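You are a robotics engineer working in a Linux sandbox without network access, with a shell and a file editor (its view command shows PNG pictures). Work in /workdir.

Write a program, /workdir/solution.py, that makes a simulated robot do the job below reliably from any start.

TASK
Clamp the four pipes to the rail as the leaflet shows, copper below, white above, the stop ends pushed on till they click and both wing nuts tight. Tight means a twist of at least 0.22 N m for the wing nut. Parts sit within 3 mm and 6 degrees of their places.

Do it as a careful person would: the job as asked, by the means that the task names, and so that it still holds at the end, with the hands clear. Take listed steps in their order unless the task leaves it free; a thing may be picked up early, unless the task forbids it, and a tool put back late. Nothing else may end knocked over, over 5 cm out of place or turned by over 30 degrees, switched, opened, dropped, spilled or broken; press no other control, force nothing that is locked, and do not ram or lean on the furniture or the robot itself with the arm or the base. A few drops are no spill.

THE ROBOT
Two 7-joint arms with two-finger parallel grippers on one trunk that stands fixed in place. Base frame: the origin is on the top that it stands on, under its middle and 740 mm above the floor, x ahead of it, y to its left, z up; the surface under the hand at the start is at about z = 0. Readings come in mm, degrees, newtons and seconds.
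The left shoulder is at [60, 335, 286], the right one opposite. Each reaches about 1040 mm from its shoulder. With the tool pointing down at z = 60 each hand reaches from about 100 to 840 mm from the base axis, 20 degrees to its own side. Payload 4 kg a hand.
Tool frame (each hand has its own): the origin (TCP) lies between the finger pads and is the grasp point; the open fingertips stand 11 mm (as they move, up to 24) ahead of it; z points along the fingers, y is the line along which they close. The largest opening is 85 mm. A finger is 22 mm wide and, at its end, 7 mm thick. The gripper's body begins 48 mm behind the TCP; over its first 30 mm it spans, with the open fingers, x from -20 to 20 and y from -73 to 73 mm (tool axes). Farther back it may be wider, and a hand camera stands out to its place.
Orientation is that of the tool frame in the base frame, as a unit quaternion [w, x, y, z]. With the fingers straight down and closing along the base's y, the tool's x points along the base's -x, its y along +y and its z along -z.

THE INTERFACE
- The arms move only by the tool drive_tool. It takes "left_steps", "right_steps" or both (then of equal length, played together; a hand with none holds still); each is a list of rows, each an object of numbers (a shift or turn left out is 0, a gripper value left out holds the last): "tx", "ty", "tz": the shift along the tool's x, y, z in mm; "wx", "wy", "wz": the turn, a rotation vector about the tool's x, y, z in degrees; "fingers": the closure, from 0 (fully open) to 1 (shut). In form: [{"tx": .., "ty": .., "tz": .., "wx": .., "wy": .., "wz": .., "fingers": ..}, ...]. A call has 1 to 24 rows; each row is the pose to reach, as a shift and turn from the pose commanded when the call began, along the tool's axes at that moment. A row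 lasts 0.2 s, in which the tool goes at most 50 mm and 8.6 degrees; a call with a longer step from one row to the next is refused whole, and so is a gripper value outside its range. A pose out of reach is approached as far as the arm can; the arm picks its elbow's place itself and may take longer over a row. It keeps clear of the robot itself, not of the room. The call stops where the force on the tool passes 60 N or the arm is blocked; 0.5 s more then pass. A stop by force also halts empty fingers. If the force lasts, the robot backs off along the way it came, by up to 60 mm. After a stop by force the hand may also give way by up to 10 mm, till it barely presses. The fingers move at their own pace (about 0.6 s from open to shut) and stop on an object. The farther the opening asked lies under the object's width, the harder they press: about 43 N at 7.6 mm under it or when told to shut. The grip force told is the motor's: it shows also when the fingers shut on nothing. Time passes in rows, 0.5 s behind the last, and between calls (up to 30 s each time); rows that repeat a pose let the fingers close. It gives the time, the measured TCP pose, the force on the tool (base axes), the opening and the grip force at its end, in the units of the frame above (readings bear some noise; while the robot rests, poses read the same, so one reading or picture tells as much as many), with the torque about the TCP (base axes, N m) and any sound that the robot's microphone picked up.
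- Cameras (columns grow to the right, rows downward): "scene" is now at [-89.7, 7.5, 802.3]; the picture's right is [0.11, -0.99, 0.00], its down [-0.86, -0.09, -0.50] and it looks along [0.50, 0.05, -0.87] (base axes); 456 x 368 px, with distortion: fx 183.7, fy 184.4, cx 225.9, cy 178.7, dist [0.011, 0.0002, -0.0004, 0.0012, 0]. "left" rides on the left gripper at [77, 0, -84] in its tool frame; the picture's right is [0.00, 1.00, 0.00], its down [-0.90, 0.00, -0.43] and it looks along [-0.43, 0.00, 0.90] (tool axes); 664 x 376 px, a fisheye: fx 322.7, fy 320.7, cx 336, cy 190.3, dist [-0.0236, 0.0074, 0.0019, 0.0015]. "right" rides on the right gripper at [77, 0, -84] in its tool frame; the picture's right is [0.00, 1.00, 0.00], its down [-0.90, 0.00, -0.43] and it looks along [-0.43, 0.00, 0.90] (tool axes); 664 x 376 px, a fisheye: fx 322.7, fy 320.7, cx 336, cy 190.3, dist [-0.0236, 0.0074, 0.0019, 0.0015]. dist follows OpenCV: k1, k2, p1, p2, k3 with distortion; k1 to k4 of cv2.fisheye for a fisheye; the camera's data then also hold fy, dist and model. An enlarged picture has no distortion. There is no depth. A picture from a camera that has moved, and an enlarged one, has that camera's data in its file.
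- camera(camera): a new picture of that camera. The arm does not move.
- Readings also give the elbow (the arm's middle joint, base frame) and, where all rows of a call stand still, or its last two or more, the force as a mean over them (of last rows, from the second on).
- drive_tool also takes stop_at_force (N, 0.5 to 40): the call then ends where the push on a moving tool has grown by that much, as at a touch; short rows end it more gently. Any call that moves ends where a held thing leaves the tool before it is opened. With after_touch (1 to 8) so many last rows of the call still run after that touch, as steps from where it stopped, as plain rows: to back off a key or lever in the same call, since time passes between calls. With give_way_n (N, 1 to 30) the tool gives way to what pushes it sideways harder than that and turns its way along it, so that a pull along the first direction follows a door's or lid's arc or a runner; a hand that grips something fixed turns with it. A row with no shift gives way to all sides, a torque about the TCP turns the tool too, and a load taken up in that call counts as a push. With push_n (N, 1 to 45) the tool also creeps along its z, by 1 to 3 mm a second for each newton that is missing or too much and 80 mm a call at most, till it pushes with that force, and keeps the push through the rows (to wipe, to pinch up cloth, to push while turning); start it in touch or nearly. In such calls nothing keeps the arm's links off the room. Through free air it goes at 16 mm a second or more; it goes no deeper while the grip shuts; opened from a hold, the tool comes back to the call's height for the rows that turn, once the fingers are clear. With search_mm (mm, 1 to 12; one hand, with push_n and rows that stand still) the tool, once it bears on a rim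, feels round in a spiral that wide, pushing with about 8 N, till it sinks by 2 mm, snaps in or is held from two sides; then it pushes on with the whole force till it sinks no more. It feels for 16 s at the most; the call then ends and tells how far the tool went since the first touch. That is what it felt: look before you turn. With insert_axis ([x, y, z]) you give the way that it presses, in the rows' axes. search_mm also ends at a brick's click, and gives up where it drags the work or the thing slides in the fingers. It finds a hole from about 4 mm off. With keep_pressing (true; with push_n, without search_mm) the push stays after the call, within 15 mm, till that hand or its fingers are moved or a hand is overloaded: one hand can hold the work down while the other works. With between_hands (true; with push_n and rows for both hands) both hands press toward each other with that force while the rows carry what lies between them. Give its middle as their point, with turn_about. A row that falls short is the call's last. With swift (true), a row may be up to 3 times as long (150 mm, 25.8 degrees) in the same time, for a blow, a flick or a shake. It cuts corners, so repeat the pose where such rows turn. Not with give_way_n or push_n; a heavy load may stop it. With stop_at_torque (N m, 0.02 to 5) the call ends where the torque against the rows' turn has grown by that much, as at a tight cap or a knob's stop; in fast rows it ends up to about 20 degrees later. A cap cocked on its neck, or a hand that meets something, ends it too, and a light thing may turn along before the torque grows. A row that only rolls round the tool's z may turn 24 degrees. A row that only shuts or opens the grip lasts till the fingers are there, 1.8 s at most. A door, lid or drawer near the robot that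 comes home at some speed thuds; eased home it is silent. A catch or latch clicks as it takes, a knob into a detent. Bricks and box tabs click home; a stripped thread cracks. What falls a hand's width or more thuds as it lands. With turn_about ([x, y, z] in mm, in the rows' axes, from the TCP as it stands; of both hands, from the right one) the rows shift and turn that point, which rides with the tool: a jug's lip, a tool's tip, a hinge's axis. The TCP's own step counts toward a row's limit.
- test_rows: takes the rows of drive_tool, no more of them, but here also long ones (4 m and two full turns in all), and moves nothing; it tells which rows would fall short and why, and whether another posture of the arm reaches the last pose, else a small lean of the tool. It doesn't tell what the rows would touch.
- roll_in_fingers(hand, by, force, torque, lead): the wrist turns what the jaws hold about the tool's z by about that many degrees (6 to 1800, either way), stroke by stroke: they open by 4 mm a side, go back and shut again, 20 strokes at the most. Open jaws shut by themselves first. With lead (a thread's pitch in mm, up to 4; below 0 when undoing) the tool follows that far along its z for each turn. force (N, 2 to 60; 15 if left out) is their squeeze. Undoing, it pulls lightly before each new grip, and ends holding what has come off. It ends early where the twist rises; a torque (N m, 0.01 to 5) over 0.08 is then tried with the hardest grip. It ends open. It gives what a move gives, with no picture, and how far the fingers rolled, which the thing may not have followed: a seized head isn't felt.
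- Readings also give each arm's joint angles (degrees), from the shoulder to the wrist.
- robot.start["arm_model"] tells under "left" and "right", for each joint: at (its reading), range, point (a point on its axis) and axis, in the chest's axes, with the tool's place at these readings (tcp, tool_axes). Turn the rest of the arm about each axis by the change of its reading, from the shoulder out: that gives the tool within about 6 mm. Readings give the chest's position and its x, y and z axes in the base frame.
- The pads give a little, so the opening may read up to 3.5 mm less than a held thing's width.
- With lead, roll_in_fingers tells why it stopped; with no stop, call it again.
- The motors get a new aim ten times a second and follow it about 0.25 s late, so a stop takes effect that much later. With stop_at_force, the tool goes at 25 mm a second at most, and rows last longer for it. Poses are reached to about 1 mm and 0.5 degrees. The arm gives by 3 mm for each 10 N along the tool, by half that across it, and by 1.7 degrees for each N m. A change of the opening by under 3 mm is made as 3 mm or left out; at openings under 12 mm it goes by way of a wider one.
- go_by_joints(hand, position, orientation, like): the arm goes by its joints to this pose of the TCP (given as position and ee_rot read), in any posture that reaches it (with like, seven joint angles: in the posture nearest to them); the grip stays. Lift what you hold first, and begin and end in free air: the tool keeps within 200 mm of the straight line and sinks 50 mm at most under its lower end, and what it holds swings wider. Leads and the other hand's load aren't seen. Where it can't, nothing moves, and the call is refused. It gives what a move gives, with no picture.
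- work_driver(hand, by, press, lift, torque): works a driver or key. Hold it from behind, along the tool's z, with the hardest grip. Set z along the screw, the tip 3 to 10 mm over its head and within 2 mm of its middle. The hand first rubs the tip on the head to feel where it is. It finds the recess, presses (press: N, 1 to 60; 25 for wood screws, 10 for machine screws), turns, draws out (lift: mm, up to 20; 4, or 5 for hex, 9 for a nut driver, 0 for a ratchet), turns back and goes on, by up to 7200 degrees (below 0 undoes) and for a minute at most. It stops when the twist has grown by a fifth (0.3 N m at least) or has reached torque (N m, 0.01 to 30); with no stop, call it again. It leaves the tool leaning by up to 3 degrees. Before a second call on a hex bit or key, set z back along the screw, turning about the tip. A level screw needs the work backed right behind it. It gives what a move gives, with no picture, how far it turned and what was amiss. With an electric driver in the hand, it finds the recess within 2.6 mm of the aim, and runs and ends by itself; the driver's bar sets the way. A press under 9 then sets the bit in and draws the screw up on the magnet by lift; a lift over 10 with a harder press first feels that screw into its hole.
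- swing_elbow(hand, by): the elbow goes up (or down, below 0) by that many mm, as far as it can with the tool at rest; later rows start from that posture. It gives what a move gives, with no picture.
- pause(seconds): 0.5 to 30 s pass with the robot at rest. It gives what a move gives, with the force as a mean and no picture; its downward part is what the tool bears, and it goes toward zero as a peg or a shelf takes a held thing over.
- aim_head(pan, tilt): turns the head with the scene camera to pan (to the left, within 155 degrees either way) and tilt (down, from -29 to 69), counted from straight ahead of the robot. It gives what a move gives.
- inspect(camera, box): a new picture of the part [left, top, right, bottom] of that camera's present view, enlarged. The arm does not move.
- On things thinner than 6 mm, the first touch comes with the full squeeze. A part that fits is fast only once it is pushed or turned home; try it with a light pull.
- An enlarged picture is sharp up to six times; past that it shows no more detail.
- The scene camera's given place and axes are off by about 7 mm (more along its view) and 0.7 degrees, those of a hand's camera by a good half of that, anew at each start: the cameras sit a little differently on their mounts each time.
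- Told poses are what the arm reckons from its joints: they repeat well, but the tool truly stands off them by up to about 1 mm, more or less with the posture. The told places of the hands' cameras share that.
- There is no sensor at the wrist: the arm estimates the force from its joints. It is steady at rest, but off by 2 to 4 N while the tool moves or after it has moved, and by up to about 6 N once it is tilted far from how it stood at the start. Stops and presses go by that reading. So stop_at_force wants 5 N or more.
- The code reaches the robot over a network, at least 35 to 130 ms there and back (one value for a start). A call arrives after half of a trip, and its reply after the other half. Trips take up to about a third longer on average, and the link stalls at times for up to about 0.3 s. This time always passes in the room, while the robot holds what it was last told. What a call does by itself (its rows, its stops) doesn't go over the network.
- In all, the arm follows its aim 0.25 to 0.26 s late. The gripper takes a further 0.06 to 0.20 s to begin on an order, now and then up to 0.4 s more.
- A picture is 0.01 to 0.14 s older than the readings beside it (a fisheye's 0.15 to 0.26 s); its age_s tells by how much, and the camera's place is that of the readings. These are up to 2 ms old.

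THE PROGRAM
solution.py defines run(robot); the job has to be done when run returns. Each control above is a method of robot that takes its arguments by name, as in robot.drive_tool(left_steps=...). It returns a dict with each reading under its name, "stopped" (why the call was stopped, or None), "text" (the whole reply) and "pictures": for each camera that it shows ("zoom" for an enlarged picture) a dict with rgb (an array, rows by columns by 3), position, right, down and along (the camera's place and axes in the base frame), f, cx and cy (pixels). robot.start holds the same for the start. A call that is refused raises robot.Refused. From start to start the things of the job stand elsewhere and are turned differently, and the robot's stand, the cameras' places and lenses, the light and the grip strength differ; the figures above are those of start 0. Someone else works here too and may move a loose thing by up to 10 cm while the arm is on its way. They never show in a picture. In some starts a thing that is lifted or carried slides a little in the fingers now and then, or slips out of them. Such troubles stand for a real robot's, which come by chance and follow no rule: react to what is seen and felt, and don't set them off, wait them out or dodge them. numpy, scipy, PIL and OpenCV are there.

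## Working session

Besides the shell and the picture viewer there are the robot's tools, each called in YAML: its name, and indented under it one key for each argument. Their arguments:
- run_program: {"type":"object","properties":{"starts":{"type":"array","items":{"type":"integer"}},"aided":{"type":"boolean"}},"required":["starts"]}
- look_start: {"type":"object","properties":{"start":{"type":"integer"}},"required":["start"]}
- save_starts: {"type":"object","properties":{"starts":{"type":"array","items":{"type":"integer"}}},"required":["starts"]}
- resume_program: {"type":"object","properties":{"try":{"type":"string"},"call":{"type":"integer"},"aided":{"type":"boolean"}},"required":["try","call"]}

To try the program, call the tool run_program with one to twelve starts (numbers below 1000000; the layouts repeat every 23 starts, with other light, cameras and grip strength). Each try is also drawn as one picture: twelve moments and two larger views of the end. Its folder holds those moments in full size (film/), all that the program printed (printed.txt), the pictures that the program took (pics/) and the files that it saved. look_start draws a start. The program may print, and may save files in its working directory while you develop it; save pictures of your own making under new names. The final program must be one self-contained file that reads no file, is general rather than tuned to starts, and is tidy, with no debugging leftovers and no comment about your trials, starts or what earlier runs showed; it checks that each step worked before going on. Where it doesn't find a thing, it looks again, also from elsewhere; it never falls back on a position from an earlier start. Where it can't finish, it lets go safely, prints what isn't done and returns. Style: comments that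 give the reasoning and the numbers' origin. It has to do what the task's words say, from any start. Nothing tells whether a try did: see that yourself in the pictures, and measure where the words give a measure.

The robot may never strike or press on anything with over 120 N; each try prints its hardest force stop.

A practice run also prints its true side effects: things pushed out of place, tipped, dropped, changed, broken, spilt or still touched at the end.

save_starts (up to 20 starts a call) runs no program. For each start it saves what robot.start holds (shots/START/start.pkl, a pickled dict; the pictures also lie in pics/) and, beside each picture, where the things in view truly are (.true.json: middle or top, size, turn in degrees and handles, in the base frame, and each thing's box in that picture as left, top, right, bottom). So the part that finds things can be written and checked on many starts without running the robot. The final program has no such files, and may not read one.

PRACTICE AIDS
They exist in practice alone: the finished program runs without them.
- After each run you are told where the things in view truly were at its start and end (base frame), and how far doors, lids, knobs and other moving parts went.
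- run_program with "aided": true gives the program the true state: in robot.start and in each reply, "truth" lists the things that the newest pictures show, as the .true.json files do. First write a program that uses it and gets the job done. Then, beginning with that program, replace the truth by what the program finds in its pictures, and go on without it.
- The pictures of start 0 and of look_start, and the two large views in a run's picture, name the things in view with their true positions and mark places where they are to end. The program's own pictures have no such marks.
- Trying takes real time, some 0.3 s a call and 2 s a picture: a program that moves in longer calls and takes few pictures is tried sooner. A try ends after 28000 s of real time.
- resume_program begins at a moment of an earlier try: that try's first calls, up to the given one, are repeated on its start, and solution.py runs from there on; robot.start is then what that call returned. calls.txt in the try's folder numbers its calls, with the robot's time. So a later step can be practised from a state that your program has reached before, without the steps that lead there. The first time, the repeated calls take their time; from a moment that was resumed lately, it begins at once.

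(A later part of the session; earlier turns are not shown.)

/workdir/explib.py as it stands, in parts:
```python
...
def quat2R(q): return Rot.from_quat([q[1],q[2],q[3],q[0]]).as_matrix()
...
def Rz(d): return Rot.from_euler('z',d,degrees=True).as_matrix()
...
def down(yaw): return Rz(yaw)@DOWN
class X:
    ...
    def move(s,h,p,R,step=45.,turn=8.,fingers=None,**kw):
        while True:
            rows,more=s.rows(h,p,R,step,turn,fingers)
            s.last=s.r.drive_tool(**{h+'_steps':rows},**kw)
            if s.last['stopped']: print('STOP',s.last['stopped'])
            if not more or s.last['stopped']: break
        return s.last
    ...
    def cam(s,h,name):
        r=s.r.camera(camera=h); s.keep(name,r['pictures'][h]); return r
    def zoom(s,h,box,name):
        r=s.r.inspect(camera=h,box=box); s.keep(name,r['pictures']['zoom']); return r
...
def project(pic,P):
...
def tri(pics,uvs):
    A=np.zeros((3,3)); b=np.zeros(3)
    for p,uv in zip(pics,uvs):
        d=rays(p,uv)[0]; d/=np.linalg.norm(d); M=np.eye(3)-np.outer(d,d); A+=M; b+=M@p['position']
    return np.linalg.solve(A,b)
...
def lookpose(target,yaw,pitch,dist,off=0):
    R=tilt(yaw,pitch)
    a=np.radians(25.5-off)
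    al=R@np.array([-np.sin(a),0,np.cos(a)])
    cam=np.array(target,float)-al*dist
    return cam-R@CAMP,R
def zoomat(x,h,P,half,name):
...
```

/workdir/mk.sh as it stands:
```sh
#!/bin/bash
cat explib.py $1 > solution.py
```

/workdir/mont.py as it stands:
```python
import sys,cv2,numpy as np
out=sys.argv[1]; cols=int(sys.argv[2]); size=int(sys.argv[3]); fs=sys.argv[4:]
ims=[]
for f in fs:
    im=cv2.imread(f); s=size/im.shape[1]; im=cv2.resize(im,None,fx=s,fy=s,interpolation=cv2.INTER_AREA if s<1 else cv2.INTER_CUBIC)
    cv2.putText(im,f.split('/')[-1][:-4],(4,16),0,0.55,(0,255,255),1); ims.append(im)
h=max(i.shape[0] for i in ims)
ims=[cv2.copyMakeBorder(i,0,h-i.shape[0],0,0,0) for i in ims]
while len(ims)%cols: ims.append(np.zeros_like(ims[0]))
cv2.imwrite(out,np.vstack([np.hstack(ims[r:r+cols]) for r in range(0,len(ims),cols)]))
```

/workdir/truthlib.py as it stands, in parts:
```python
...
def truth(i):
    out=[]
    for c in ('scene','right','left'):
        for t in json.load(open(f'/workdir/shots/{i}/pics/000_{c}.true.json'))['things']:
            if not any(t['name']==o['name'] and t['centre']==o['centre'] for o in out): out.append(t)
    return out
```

View /workdir/pics/m1.png

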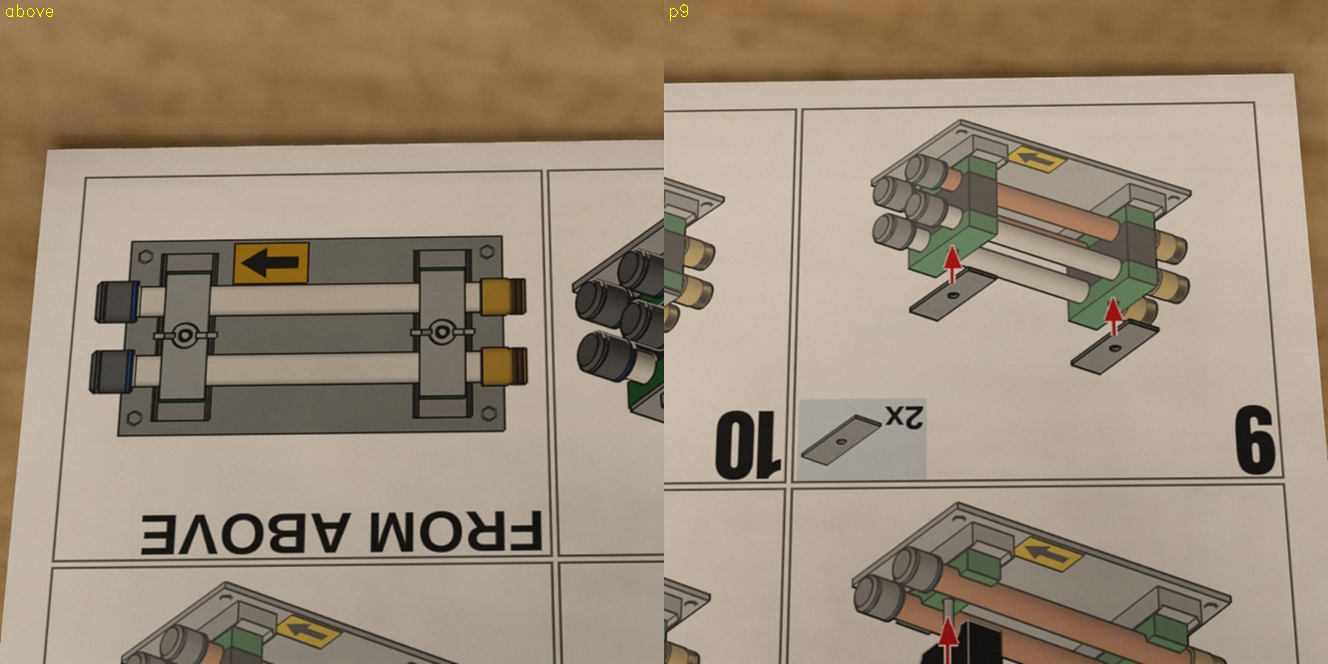

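View /workdir/pics/m2.png

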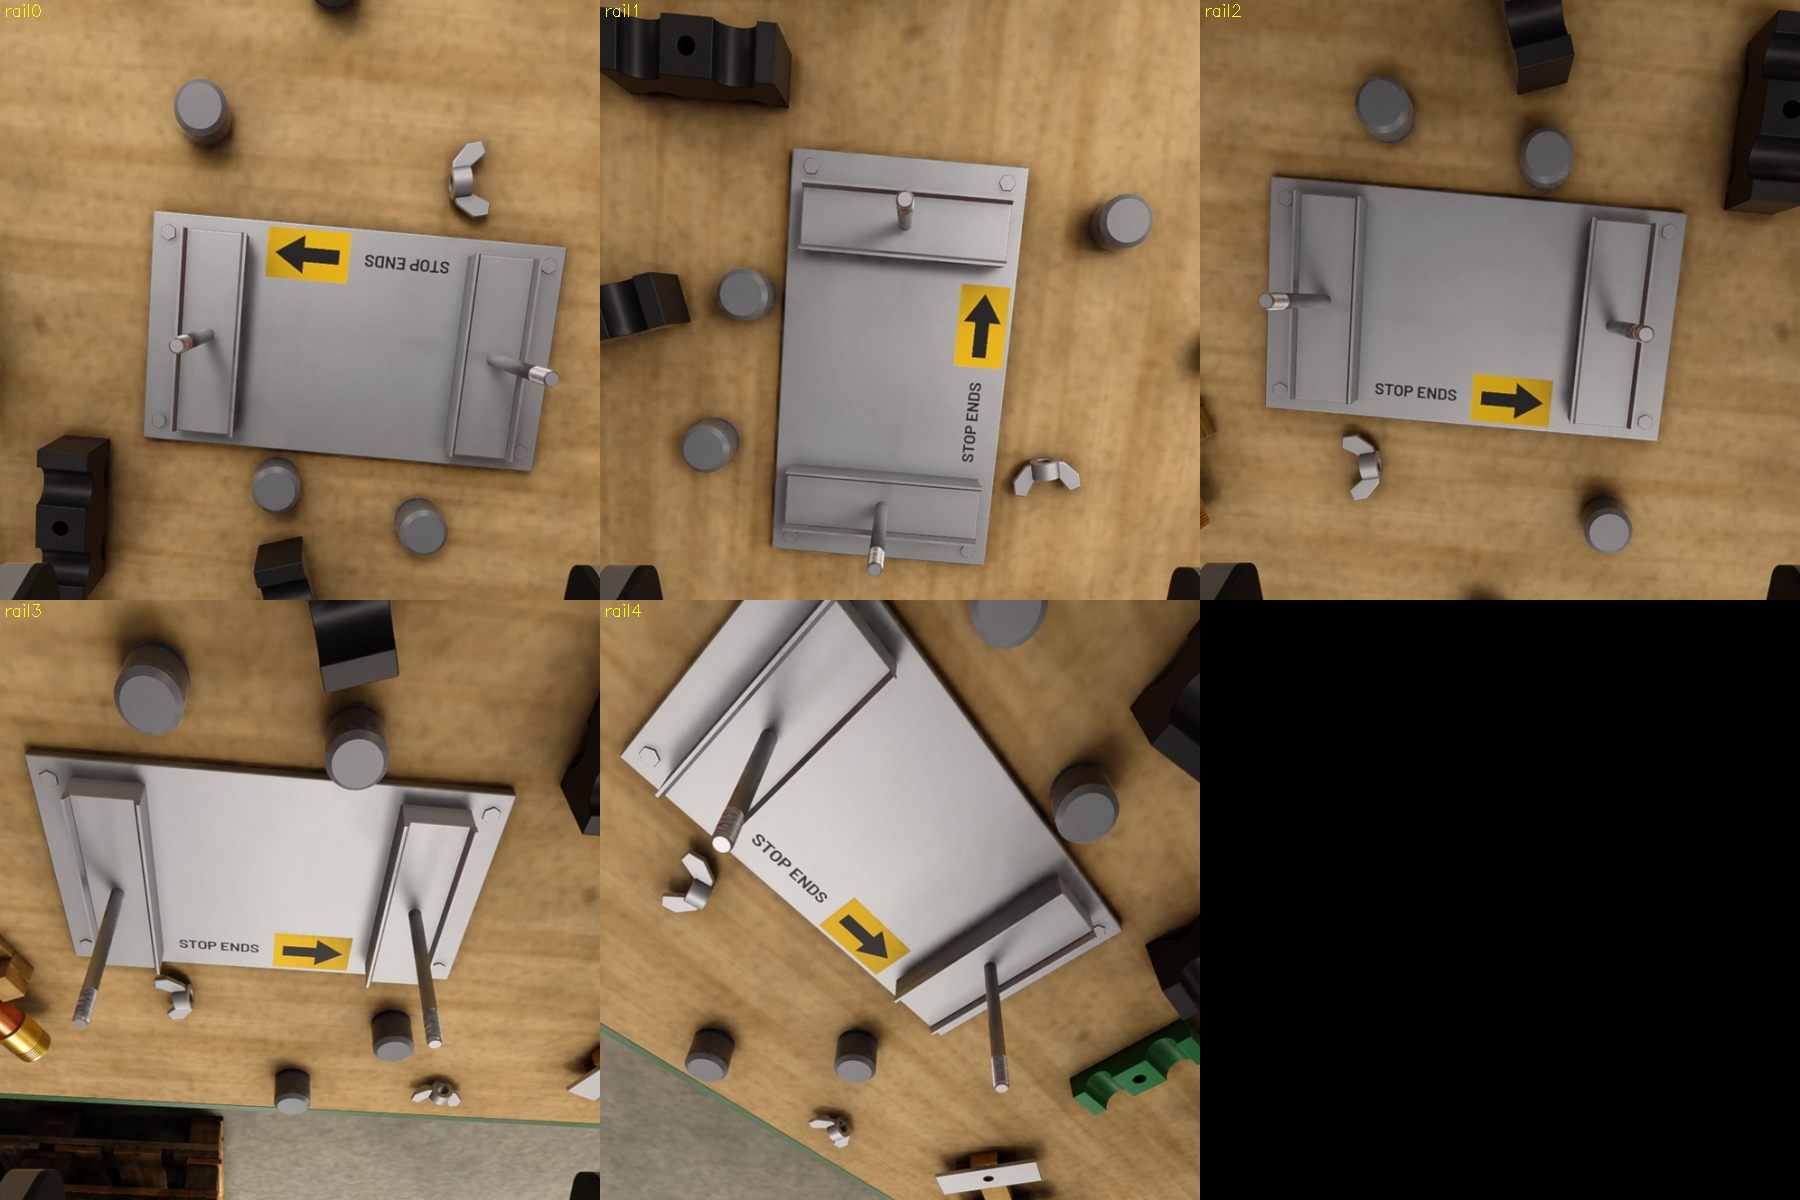

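View /workdir/pics/m3.png

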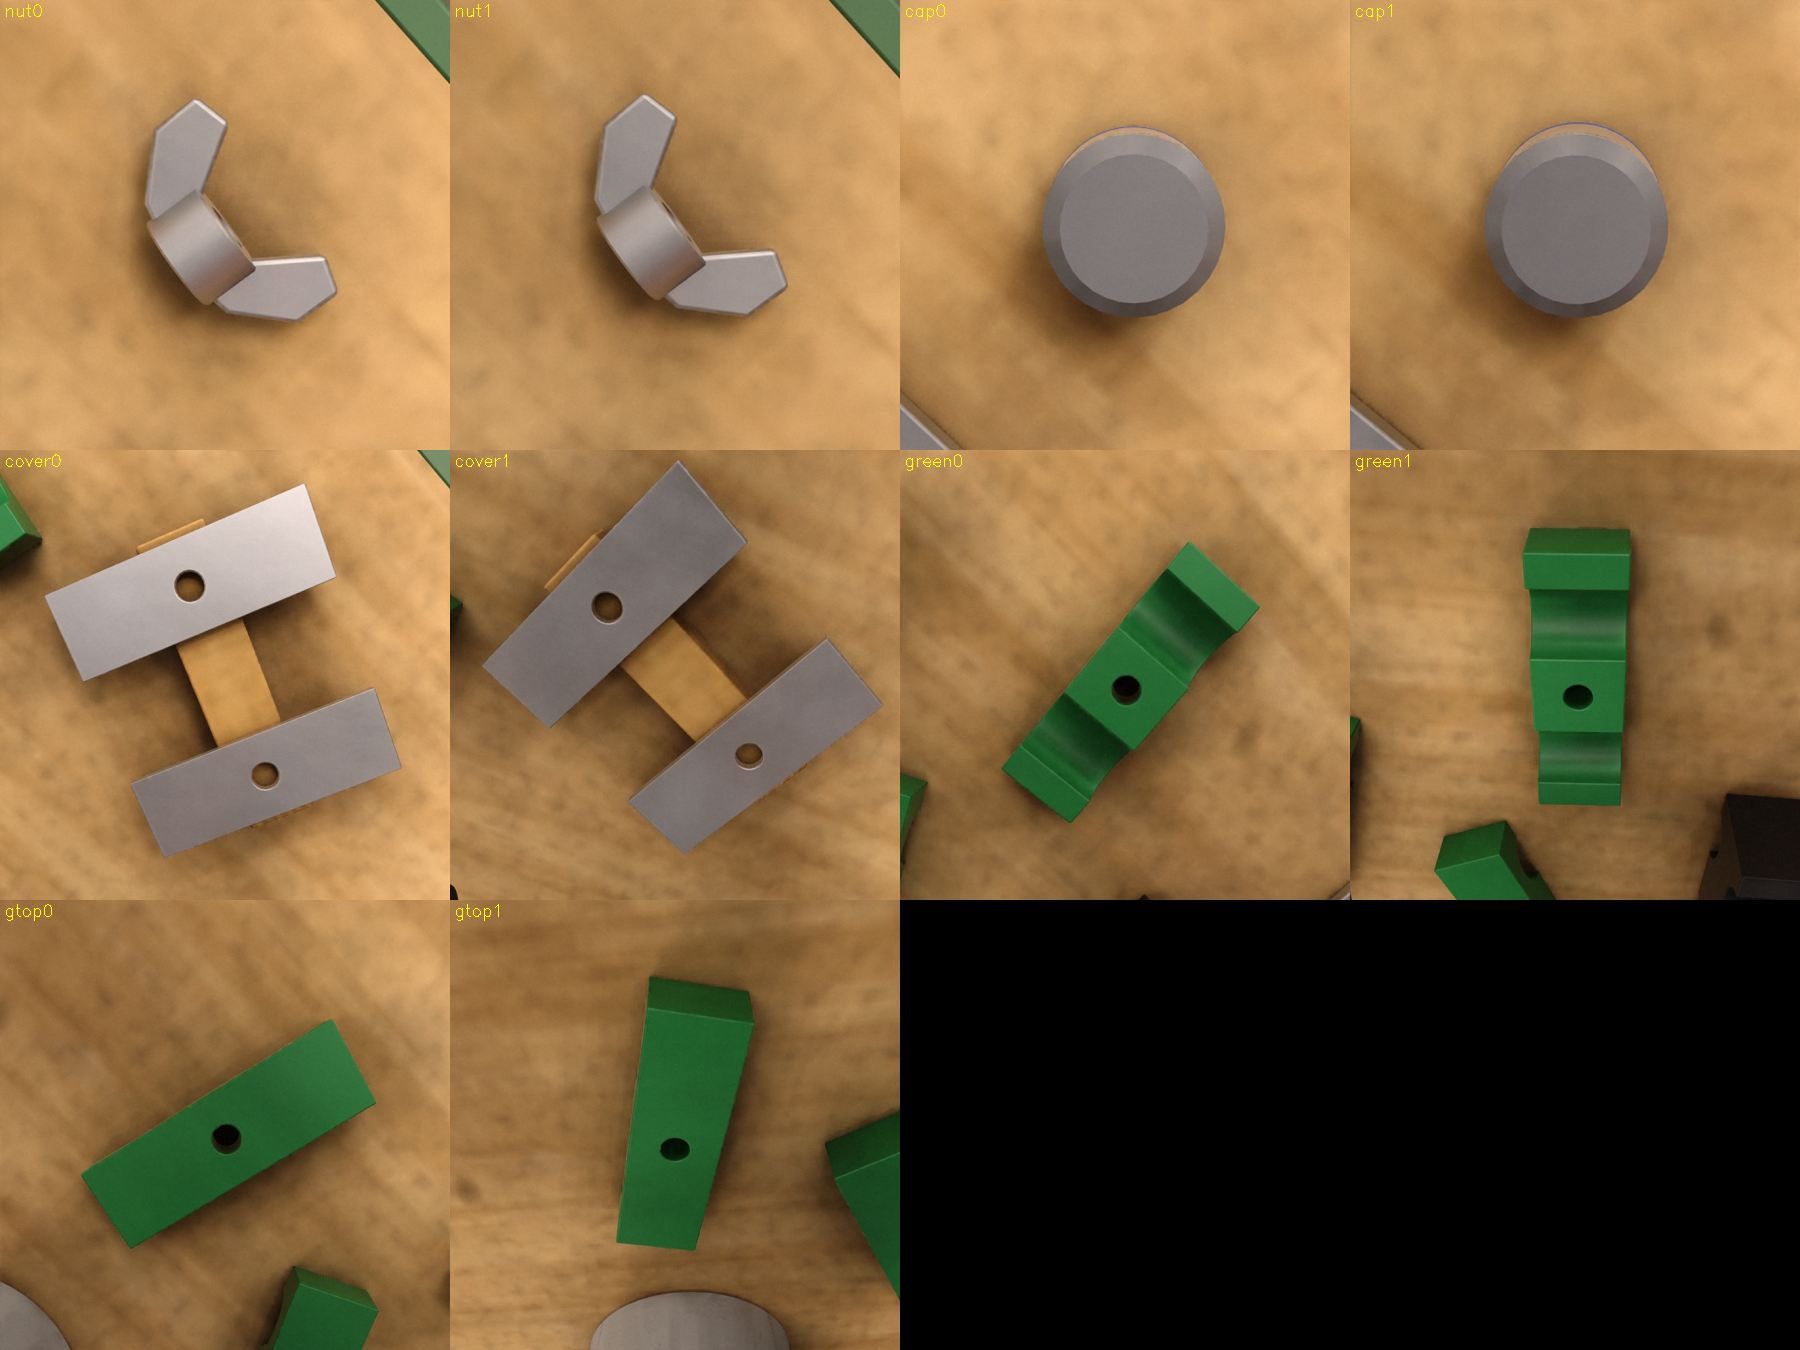

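```bash
cd /workdir; cat runs/005_start0/calls.txt | sed -n 28,45p; cat > t.py <<'E'
from explib import *
np.set_printoptions(precision=1,suppress=True)
d='runs/005_start0/'
P=[pickle.load(open(d+f'rail{k}.pkl','rb')) for k in range(5)]
for n in ['nut0','nut1','cap0','cap1','cover0','cover1']:
    p=pickle.load(open(d+n+'.pkl','rb')); print(n,p['position'],p['along'],p['f'])
off=[(0,0),(600,0),(1200,0),(0,600),(600,600)]
def T(obs):
    pics=[P[k] for k in obs]; uv=[(np.array(v)-off[k])*664/600 for k,v in obs.items()]
    X=tri(pics,uv); return X,[float(np.round(np.linalg.norm(project(p,X)[0]-u),1)) for p,u in zip(pics,uv)]
pts=dict(tipA={0:(177,346),1:(905,200),2:(1646,334),3:(435,1044),4:(1002,1087)},
tipB={0:(551,379),1:(875,569),2:(1266,301),3:(80,1025),4:(722,844)},
baseA={0:(208,335),1:(903,225),2:(1612,325),3:(415,912),4:(991,966)},
baseB={0:(492,359),1:(881,508),2:(1325,300),3:(118,892),4:(770,735)},
c1={0:(155,212),1:(1029,168),2:(1657,440)},c2={0:(566,247),1:(983,565),2:(1266,406)},c3={0:(531,470),1:(773,546),2:(1271,176),3:(26,755)},c4={0:(145,436),1:(794,149),2:(1686,213),3:(515,795)})
R={k:T(v) for k,v in pts.items()}
for k,v in R.items(): print(k,v)
n=np.linalg.norm
print(n(R['tipA'][0]-R['tipB'][0]),n(R['c1'][0]-R['c2'][0]),n(R['c3'][0]-R['c2'][0]),n(R['c3'][0]-R['c4'][0]))
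E
python3 t.py
```

```text
28 35.2 s drive_tool
29 36.3 s pause
30 36.4 s inspect
31 36.5 s camera
32 39.6 s drive_tool
33 42.8 s drive_tool
34 43.9 s pause
35 44.0 s inspect
36 44.8 s drive_tool
37 45.8 s pause
38 45.9 s inspect
39 47.3 s drive_tool
40 48.3 s pause
41 48.4 s inspect
42 49.4 s drive_tool
43 50.5 s pause
44 50.6 s inspect
45 52.2 s drive_tool
nut0 [452.9 206.  228.7] [ 0.  -0.3 -1. ] 1850.8
nut1 [452.4 206.  228.7] [ 0.  -0.3 -1. ] 1850.8
cap0 [435.7 107.9 231.7] [ 0.  -0.3 -1. ] 1853.1
cap1 [442.3 114.6 229.4] [-0.  -0.3 -1. ] 1853.1
cover0 [305.5 281.8 235.2] [-0.  -0.3 -1. ] 953.9
cover1 [347.8 315.3 219.6] [-0.2 -0.4 -0.9] 953.3
tipA (array([355.3, -16.2, 124.4]), [16.1, 17.6, 12.3, 9.6, 10.4])
tipB (array([ 477.3, -136.5,  124.5]), [16.1, 13.3, 12.9, 7.5, 13.1])
baseA (array([354.8, -16.6,  28.2]), [13.9, 14.8, 11.0, 9.1, 9.6])
baseB (array([ 477.2, -137. ,   27.3]), [13.6, 13.1, 11.5, 8.4, 12.2])
c1 (array([385.2,  31.4, 121.3]), [12.4, 7.9, 11.5])
c2 (array([516.8, -98.7, 117.2]), [11.9, 5.5, 12.5])
c3 (array([ 457. , -213.8,   10.8]), [14.5, 9.3, 11.5, 10.4])
c4 (array([279.2, -37.4,   9.9]), [14.0, 13.5, 11.0, 13.0])
171.29219174710488 185.1087306196646 167.7247683221776 250.50066526696233
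```

```bash
cd /workdir; cat >> t.py <<'E'
from scipy.optimize import least_squares
def adj(p,c):
    A=np.array([p['right'],p['down'],p['along']])
    q=dict(p); q['position']=p['position']+A.T@c[:3]
    B=Rot.from_rotvec(c[3:],degrees=True).as_matrix()@A
    q['right'],q['down'],q['along']=B
    return q
names=list(pts)
def res(v):
    out=[v[:3]/4,v[3:6]/0.4]
    Q=[adj(p,v[:6]) for p in P]
    for i,k in enumerate(names):
        X=v[6+3*i:9+3*i]
        for j,u in pts[k].items(): out.append(project(Q[j],X)[0]-(np.array(u)-off[j])*664/600)
    z=v[8::3][4:]; out.append((z-z.mean())*3)
    return np.concatenate(out)
s=least_squares(res,np.r_[np.zeros(6),np.concatenate([R[k][0] for k in names])])
print(s.x[:6].round(2),np.sqrt(np.mean(s.fun**2)))
X=s.x[6:].reshape(-1,3); print(X)
print(n(X[0]-X[1]),n(X[4]-X[5]),n(X[5]-X[6]),n(X[6]-X[7]),n(X[7]-X[4]))
np.save('c0.npy',s.x)
# leaflet top view
p=pickle.load(open(d+'above.pkl','rb'))
src=np.float32([[132,241],[502,235.5],[505,430.5],[117.5,436]])
L,W=250,130
dst=np.float32([[L/2,-W/2],[-L/2,-W/2],[-L/2,W/2],[L/2,W/2]])*[5,-5]+[800,400]
H=cv2.getPerspectiveTransform(src,np.float32(dst))
im=cv2.warpPerspective(p['rgb'],H,(1600,800),flags=cv2.INTER_CUBIC)[:,:,::-1].copy()
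for x in range(-150,151,10):
    cv2.line(im,(800+5*x,390),(800+5*x,410 if x%50 else 430),(0,0,255),1)
cv2.imwrite('pics/m1.png',im)
E
python3 t.py | tail -11
```

```text
171.29219174710488 185.1087306196646 167.7247683221776 250.50066526696233
[-2.  -2.9  6.2 -0.3  0.5  0.1] 0.7057455743052556
[[ 356.2  -17.1  118.2]
 [ 477.2 -137.4  118.7]
 [ 355.7  -17.5   22. ]
 [ 477.3 -138.    21.6]
 [ 377.5   60.5    5.3]
 [ 554.9 -116.     5.3]
 [ 455.9 -214.9    5.4]
 [ 279.1  -38.8    5.2]]
170.67168885521912 250.24324081824952 139.86408686907896 249.52885668860185 139.75993370876617
```

View /workdir/pics/m1.png

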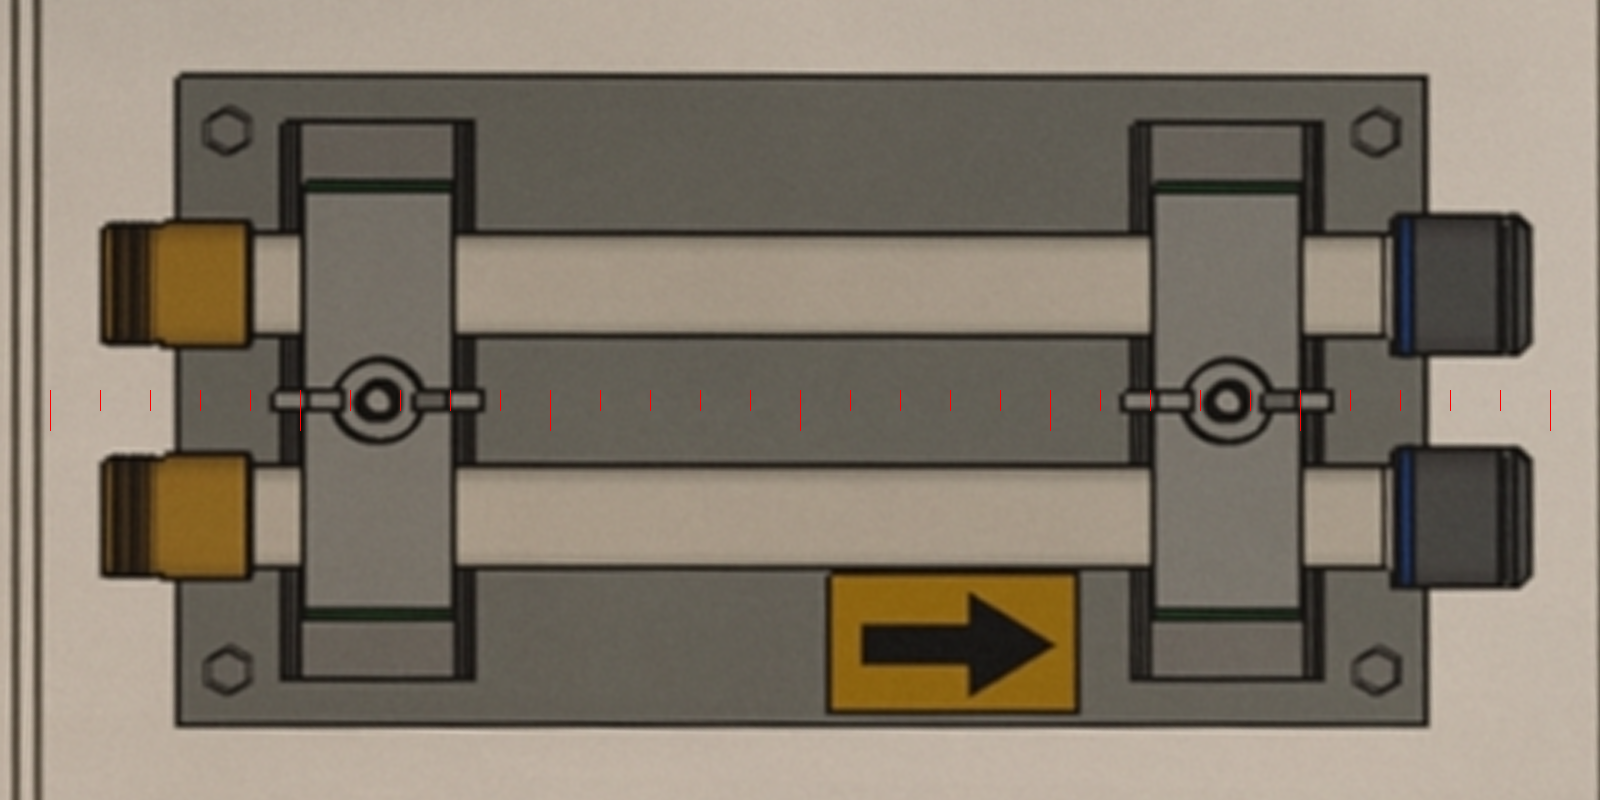

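```bash
cd /workdir
cat > e1.py <<'E'
def run(robot):
    x=X(robot)
    x.move('left',[450,150,200],down(90),fingers=0.0)
    # right camera looks at the left hand from the side
    p,R=lookpose([450,150,280],90,62,380,off=0); print(p)
    x.move('right',[450,-200,300],down(-90))
    x.move('right',[450,-200,300],down(-180))
    x.move('right',[450,-200,300],down(-270))
    r=x.move('right',p,R); print(r['text']); robot.pause(seconds=0.5)
    k=0
    for yaw,f in [(90,0.0),(90,0.6),(90,1.0),(180,0.6),(270,0.6)]:
        x.move('left',[450,150,200],down(yaw),fingers=f)
        x.last=robot.drive_tool(left_steps=[dict(fingers=f)]*4)
        print(f,x.last['left_width'],x.last['left_position'],x.last['left_ee_rot'])
        zoomat(x,'right',[450,150,280],120,f'hand{k}'); k+=1
    x.move('right',[450,-300,350],down(-270))
    x.move('left',[330,130,120],down(180))
    for f in (0,0.2,0.4,0.55,0.65,0.75,1.0):
        x.move('left',[335,130,35],down(180),fingers=f)
        x.last=robot.drive_tool(left_steps=[dict(fingers=f)]*4)
        w=x.last['left_width']; f0=x.last['left_wrist_force']
        x.last=robot.drive_tool(left_steps=[dict(tz=1.25*i) for i in range(1,25)],stop_at_force=6)
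        print(f,w,f0,x.last['stopped'],x.last['left_position'],x.last['left_wrist_force'])
        x.last=robot.pause(seconds=0.5); print('   ',x.last['left_position'],x.last['left_wrist_force'])
    x.move('left',[330,130,220],down(180),fingers=0)
    p,R=lookpose([0,0,100],180,30,350); x.move('left',p,R); robot.pause(seconds=0.5); x.cam('left','mast')
    print(robot.test_rows(left_steps=[dict(tx=-100),dict(tx=-200),dict(tx=-300)]))
E
./mk.sh e1.py
```

```text
(no output)
```

run_program:
  starts: [0]

```text
start 0: the program ran to its end; ended at 92 s after 56 calls; force stops 0; side effects: none; picture: runs/006_start0/film.png
truly, at the start (base frame, mm): green clamp half middle [205.0, 333.0, 10.0], turned 32.0 degrees; black middle clamp middle [217.0, -49.0, 22.0], turned 135.0 degrees; green clamp half middle [130.0, 1.0, 10.0], turned 160.0 degrees; clamp cover plate middle [318.0, 222.0, 16.0], turned 112.0 degrees; green clamp half middle [233.0, 76.0, 10.0], turned 139.0 degrees; black middle clamp middle [279.0, -191.0, 22.0], turned 153.0 degrees; green clamp half middle [107.0, 99.0, 10.0], turned 121.0 degrees; clamp cover plate middle [293.0, 285.0, 16.0], turned 112.0 degrees; copper pipe length middle [592.0, -220.0, 25.0], turned 161.0 degrees; copper pipe length middle [649.0, -239.0, 25.0], turned 161.0 degrees; white pipe length middle [706.0, -259.0, 25.0], turned 161.0 degrees; white pipe length middle [762.0, -278.0, 25.0], turned 161.0 degrees; wing nut middle [456.0, 177.0, 9.0], turned 128.0 degrees; wing nut middle [532.0, -48.0, 9.0], turned 58.0 degrees; pipe stop end middle [437.0, 79.0, 14.0], turned -179.0 degrees; pipe stop end middle [542.0, 88.0, 14.0], turned 120.0 degrees
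truly, at the end (base frame, mm): green clamp half middle [205.0, 333.0, 10.0], turned 32.0 degrees; black middle clamp middle [217.0, -49.0, 22.0], turned 135.0 degrees; green clamp half middle [130.0, 1.0, 10.0], turned 160.0 degrees; clamp cover plate middle [318.0, 222.0, 16.0], turned 112.0 degrees; green clamp half middle [233.0, 76.0, 10.0], turned 139.0 degrees; black middle clamp middle [279.0, -191.0, 22.0], turned 153.0 degrees; green clamp half middle [107.0, 99.0, 10.0], turned 121.0 degrees; clamp cover plate middle [293.0, 285.0, 16.0], turned 112.0 degrees; copper pipe length middle [592.0, -220.0, 25.0], turned 161.0 degrees; copper pipe length middle [649.0, -239.0, 25.0], turned 161.0 degrees; white pipe length middle [706.0, -259.0, 25.0], turned 161.0 degrees; white pipe length middle [762.0, -278.0, 25.0], turned 161.0 degrees; wing nut middle [456.0, 177.0, 9.0], turned 128.0 degrees; wing nut middle [532.0, -48.0, 9.0], turned 58.0 degrees; pipe stop end middle [437.0, 79.0, 14.0], turned -179.0 degrees; pipe stop end middle [542.0, 88.0, 14.0], turned 120.0 degrees
 84.1, -47.3]
right_elbow: [220.0, -329.0, 674.9]
right joints allow a turn about the tool's z of: [130.0, -230.0]
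chest position: [0.1, -0.2, 285.8]
chest axes: [[1.0, 0.0, 0.0], [0.0, 1.0, 0.0], [0.0, 0.0, 1.0]]
head pan, tilt: [6.1, 60.0]
0.0 85.2 [450.4, 149.7, 200.1] [0.004, 0.708, -0.706, 0.0]
0.6 34.4 [449.5, 149.8, 199.9] [-0.001, 0.708, -0.706, -0.002]
1.0 0.0 [450.6, 150.0, 199.7] [0.002, 0.708, -0.706, 0.002]
0.6 34.1 [449.8, 150.7, 200.5] [-0.002, 1.0, -0.002, 0.001]
0.6 34.1 [449.7, 149.6, 199.9] [0.002, 0.708, 0.706, 0.002]
0 85.2 [0.5, 0.7, 1.7] stopped in row 23 (left hand): the force on the tool changed by as much as was asked; the commanded pose now lies on the row's line, as far along as the tool got [334.9, 129.8, 10.8] [0.1, 0.7, 2.0]
    [334.9, 129.8, 10.8] [0.2, 0.6, 1.8]
0.2 68.5 [0.0, 0.7, 0.4] stopped in row 17 (left hand): the force on the tool changed by as much as was asked; the commanded pose now lies on the row's line, as far along as the tool got [334.9, 130.6, 16.7] [1.1, 0.1, 3.4]
    [335.1, 130.4, 16.7] [1.0, -0.3, 3.1]
0.4 51.1 [1.1, 0.8, -0.1] stopped in row 14 (left hand): the force on the tool changed by as much as was asked; the commanded pose now lies on the row's line, as far along as the tool got [334.9, 129.7, 20.7] [0.3, 1.4, 2.9]
    [334.9, 129.7, 20.7] [0.4, 1.5, 2.9]
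0.55 38.4 [1.5, 0.7, 0.5] stopped in row 13 (left hand): the force on the tool changed by as much as was asked; the commanded pose now lies on the row's line, as far along as the tool got [334.9, 130.1, 22.7] [0.7, 1.0, 1.7]
    [334.9, 130.2, 22.7] [0.7, 1.0, 1.4]
0.65 29.4 [0.6, 0.9, 0.5] stopped in row 11 (left hand): the force on the tool changed by as much as was asked; the commanded pose now lies on the row's line, as far along as the tool got [335.5, 129.7, 23.7] [1.3, 0.5, 2.0]
    [335.5, 129.7, 23.7] [1.3, 0.4, 1.8]
0.75 21.7 [0.9, 0.3, 0.6] stopped in row 11 (left hand): the force on the tool changed by as much as was asked; the commanded pose now lies on the row's line, as far along as the tool got [334.9, 130.1, 24.0] [0.6, 0.3, 1.5]
    [335.0, 130.1, 24.0] [0.5, 0.3, 1.8]
1.0 0.0 [0.9, -0.2, 0.6] stopped in row 11 (left hand): the force on the tool changed by as much as was asked; the commanded pose now lies on the row's line, as far along as the tool got [334.4, 130.3, 23.9] [-1.1, 0.7, 1.6]
    [334.4, 130.3, 23.9] [-1.0, 0.7, 1.5]
{'stopped': None, 'text': 'every row is in reach', 'every row is in reach': '', 'pictures': {}}
```

```bash
cd /workdir/runs/006_start0; python3 ../../mont.py ../../pics/m2.png 3 600 hand?.png mast.png
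```

```text
(no output)
```

View /workdir/pics/m2.png

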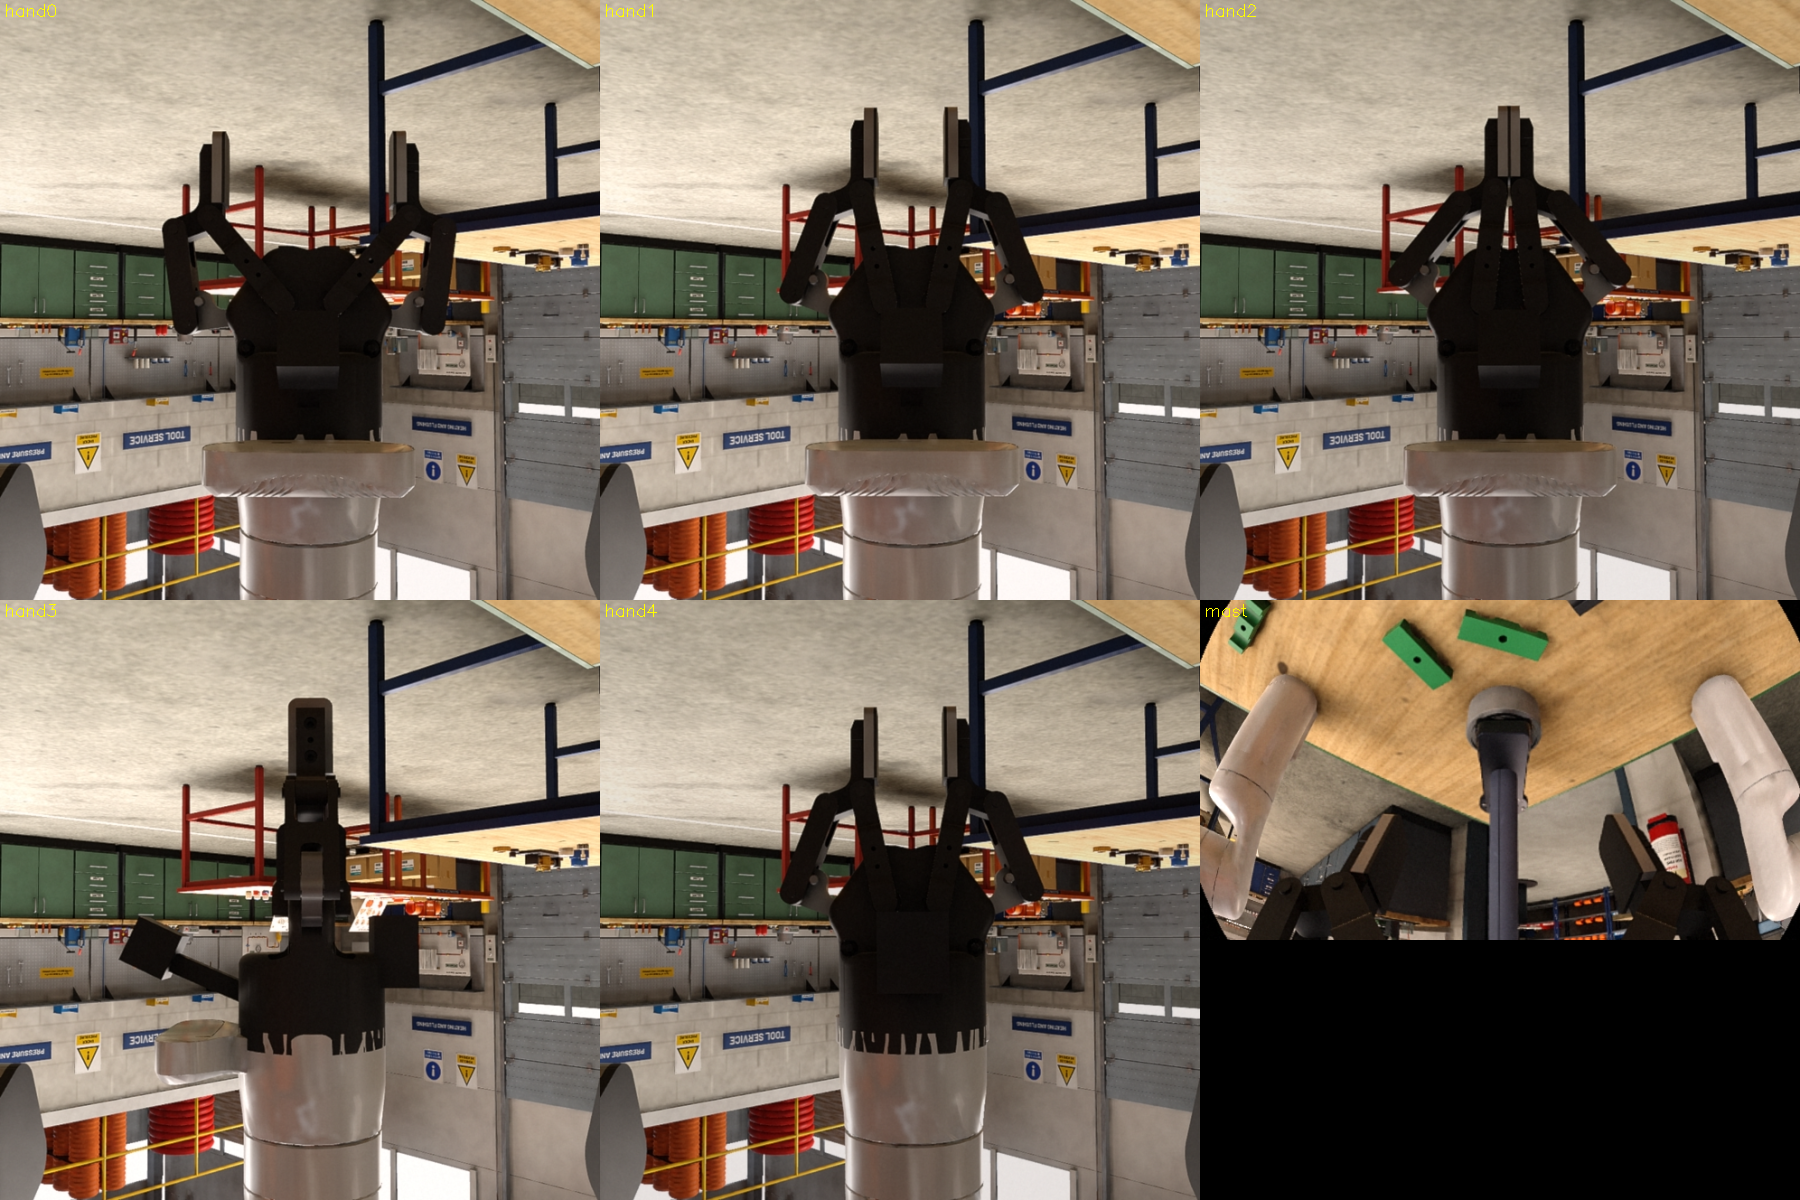

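```bash
cd /workdir
cat >> explib.py <<'E'
WID=[0,21.7,29.4,34.2,38.4,51.1,68.5,85.2]; CLO=[1,.75,.65,.6,.55,.4,.2,0]
def clo(w): return float(np.interp(w,WID,CLO))
def tipz(w): return float(np.interp(w,[0,22,29,38,51,68.5,85],[24.1,24.2,24,22.9,21,17,11]))
class Y(X):
    def __init__(s,robot):
        X.__init__(s,robot); s.cmd={h:s.meas(h) for h in('left','right')}
    def meas(s,h): return np.array(s.last[h+'_position']),quat2R(s.last[h+'_ee_rot'])
    def pose(s,h): return s.cmd[h]
    def move(s,h,p,R=None,step=45.,turn=8.,fingers=None,hold=0,say=None,**kw):
        if R is None: R=s.cmd[h][1]
        p=np.array(p,float)
        while True:
            rows,more=s.rows(h,p,R,step,turn,fingers)
            if not more and len(rows)+hold<=24: rows+=[rows[-1]]*hold
            s.last=s.r.drive_tool(**{h+'_steps':rows},**kw)
            p0,R0=s.cmd[h]; r=rows[-1]
            s.cmd[h]=(p0+R0@[r['tx'],r['ty'],r['tz']],R0@Rot.from_rotvec([r['wx'],r['wy'],r['wz']],degrees=True).as_matrix())
            err=s.meas(h)[0]-s.cmd[h][0]
            extra=[l for l in s.last['text'].split('\n') if not l.startswith(('left_','right_','chest','head','time','left joints','right joints'))]
            if extra: print('   TEXT',extra)
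            if s.last['stopped']:
                d=p-p0; n=np.linalg.norm(d)
                s.cmd[h]=(p0+d*((s.meas(h)[0]-p0)@d/n**2),s.cmd[h][1]) if n>1 else s.meas(h)
            elif np.linalg.norm(err)>20 or 'push_n' in kw or 'give_way_n' in kw:
                print('   OFF',err.round(1)); s.cmd[h]=s.meas(h); break
            if not more or s.last['stopped']: break
        if say: s.say(h,say)
        return s.last
    def say(s,h,t):
        p,R=s.meas(h)
        print(t,'t',s.last['time_s'],p,'err',(p-s.cmd[h][0]).round(1),Rot.from_matrix(R@s.cmd[h][1].T).as_rotvec(degrees=True).round(1),'F',s.last[h+'_wrist_force'],'M',s.last[h+'_moment'],'w',s.last[h+'_width'],s.last[h+'_grip_force'])
    def grip(s,h,w,say=None):
        s.last=s.r.drive_tool(**{h+'_steps':[dict(fingers=clo(w))]})
        if say: s.say(h,say)
    def turnto(s,h,p,yaw,fingers=None):
        # vertical tool; passes the way that joint 7 allows
        p0,R0=s.cmd[h]; y0=np.degrees(np.arctan2(-R0[0,1],R0[1,1]))
        sh=np.array([60,335 if h=='left' else -335])
        def rel(y,q): return (y-np.degrees(np.arctan2(q[1]-sh[1],q[0]-sh[0])))%360
        def az(q): return np.degrees(np.arctan2(q[1]-sh[1],q[0]-sh[0]))
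        d=rel(yaw,p)-rel(y0,p0)+(az(p)-az(p0)+180)%360-180
        n=int(abs(d)//150)+1
        for i in range(1,n+1): s.move(h,p0+(np.array(p)-p0)*i/n,down(y0+d*i/n),fingers=fingers)
def U(a): return np.array([np.cos(np.radians(a)),np.sin(np.radians(a)),0])
UP=np.array([0,0,1.])
RC=np.array([416.6,-77.4,0]); RA=135.2
def rail(x,y,z): return RC+Rz(RA)@[x,y,z]
E
cat > e1.py <<'E'
def run(robot):
    x=Y(robot)
    x.turnto('left',[350,560,330],-60)
    h='right'
    for k,(c,a,sx) in enumerate([([233,76,0],139+90,85),([205,333,0],32+90,-85)]):
        if k==1: x.turnto('left',[350,650,330],-60)
        c=np.array(c,float); off=30
        g=c-U(a)*off+UP*(7+24)
        x.turnto(h,g+UP*120,a,fingers=clo(50))
        x.move(h,g+UP*50,hold=2); x.zoom(h,[170,30,500,360],f'pre{k}')
        x.move(h,g,step=15,say='down')
        x.grip(h,0,'grip')
        x.move(h,g+UP*125,hold=2,say='up'); x.zoom(h,[170,30,500,360],f'held{k}')
        b=RA+90
        t=rail(sx,0,118.5+31+6)-U(b)*off
        x.turnto(h,t,b); x.move(h,t,hold=2,say='over'); x.zoom(h,[170,30,500,360],f'over{k}')
        x.move(h,t-UP*20,step=2,stop_at_force=6,say='on')
        x.zoom(h,[170,30,500,360],f'on{k}')
        if x.last['stopped']: return
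        t[2]=22+31-2
        x.move(h,t,step=5,stop_at_force=10,say='seat')
        x.grip(h,45,'open')
        x.move(h,t+UP*130,hold=2); x.zoom(h,[170,30,500,360],f'done{k}')
    for k,(c,sy) in enumerate([([592,-220,25],25),([649,-239,25],-25)]):
        c=np.array(c,float); a=161+90
        g=c+UP*13
        x.turnto(h,g+UP*150,a,fingers=clo(42))
        x.move(h,g+UP*150,hold=2); x.cam(h,f'ppre{k}')
        x.move(h,g+UP*30)
        x.move(h,g,step=10,say='down')
        x.grip(h,0,'grip')
        x.move(h,g+UP*125,hold=2,say='up'); x.cam(h,f'pheld{k}')
        t=rail(0,sy,163)
        x.turnto(h,t,RA); 
        x.move(h,rail(0,sy,75),hold=2,say='over'); x.cam(h,f'pover{k}')
        x.move(h,rail(0,sy,50),step=2,stop_at_force=6,say='seat')
        x.grip(h,34,'open')
        x.move(h,t,hold=2); x.cam(h,f'pdone{k}')
    p,R=lookpose(rail(0,0,40),RA+90,-15,380,off=8)
    x.turnto(h,p,RA+90); x.move(h,p,R,hold=2); zoomat(x,h,rail(0,0,40),135,'state')
E
./mk.sh e1.py
```

```text
(no output)
```

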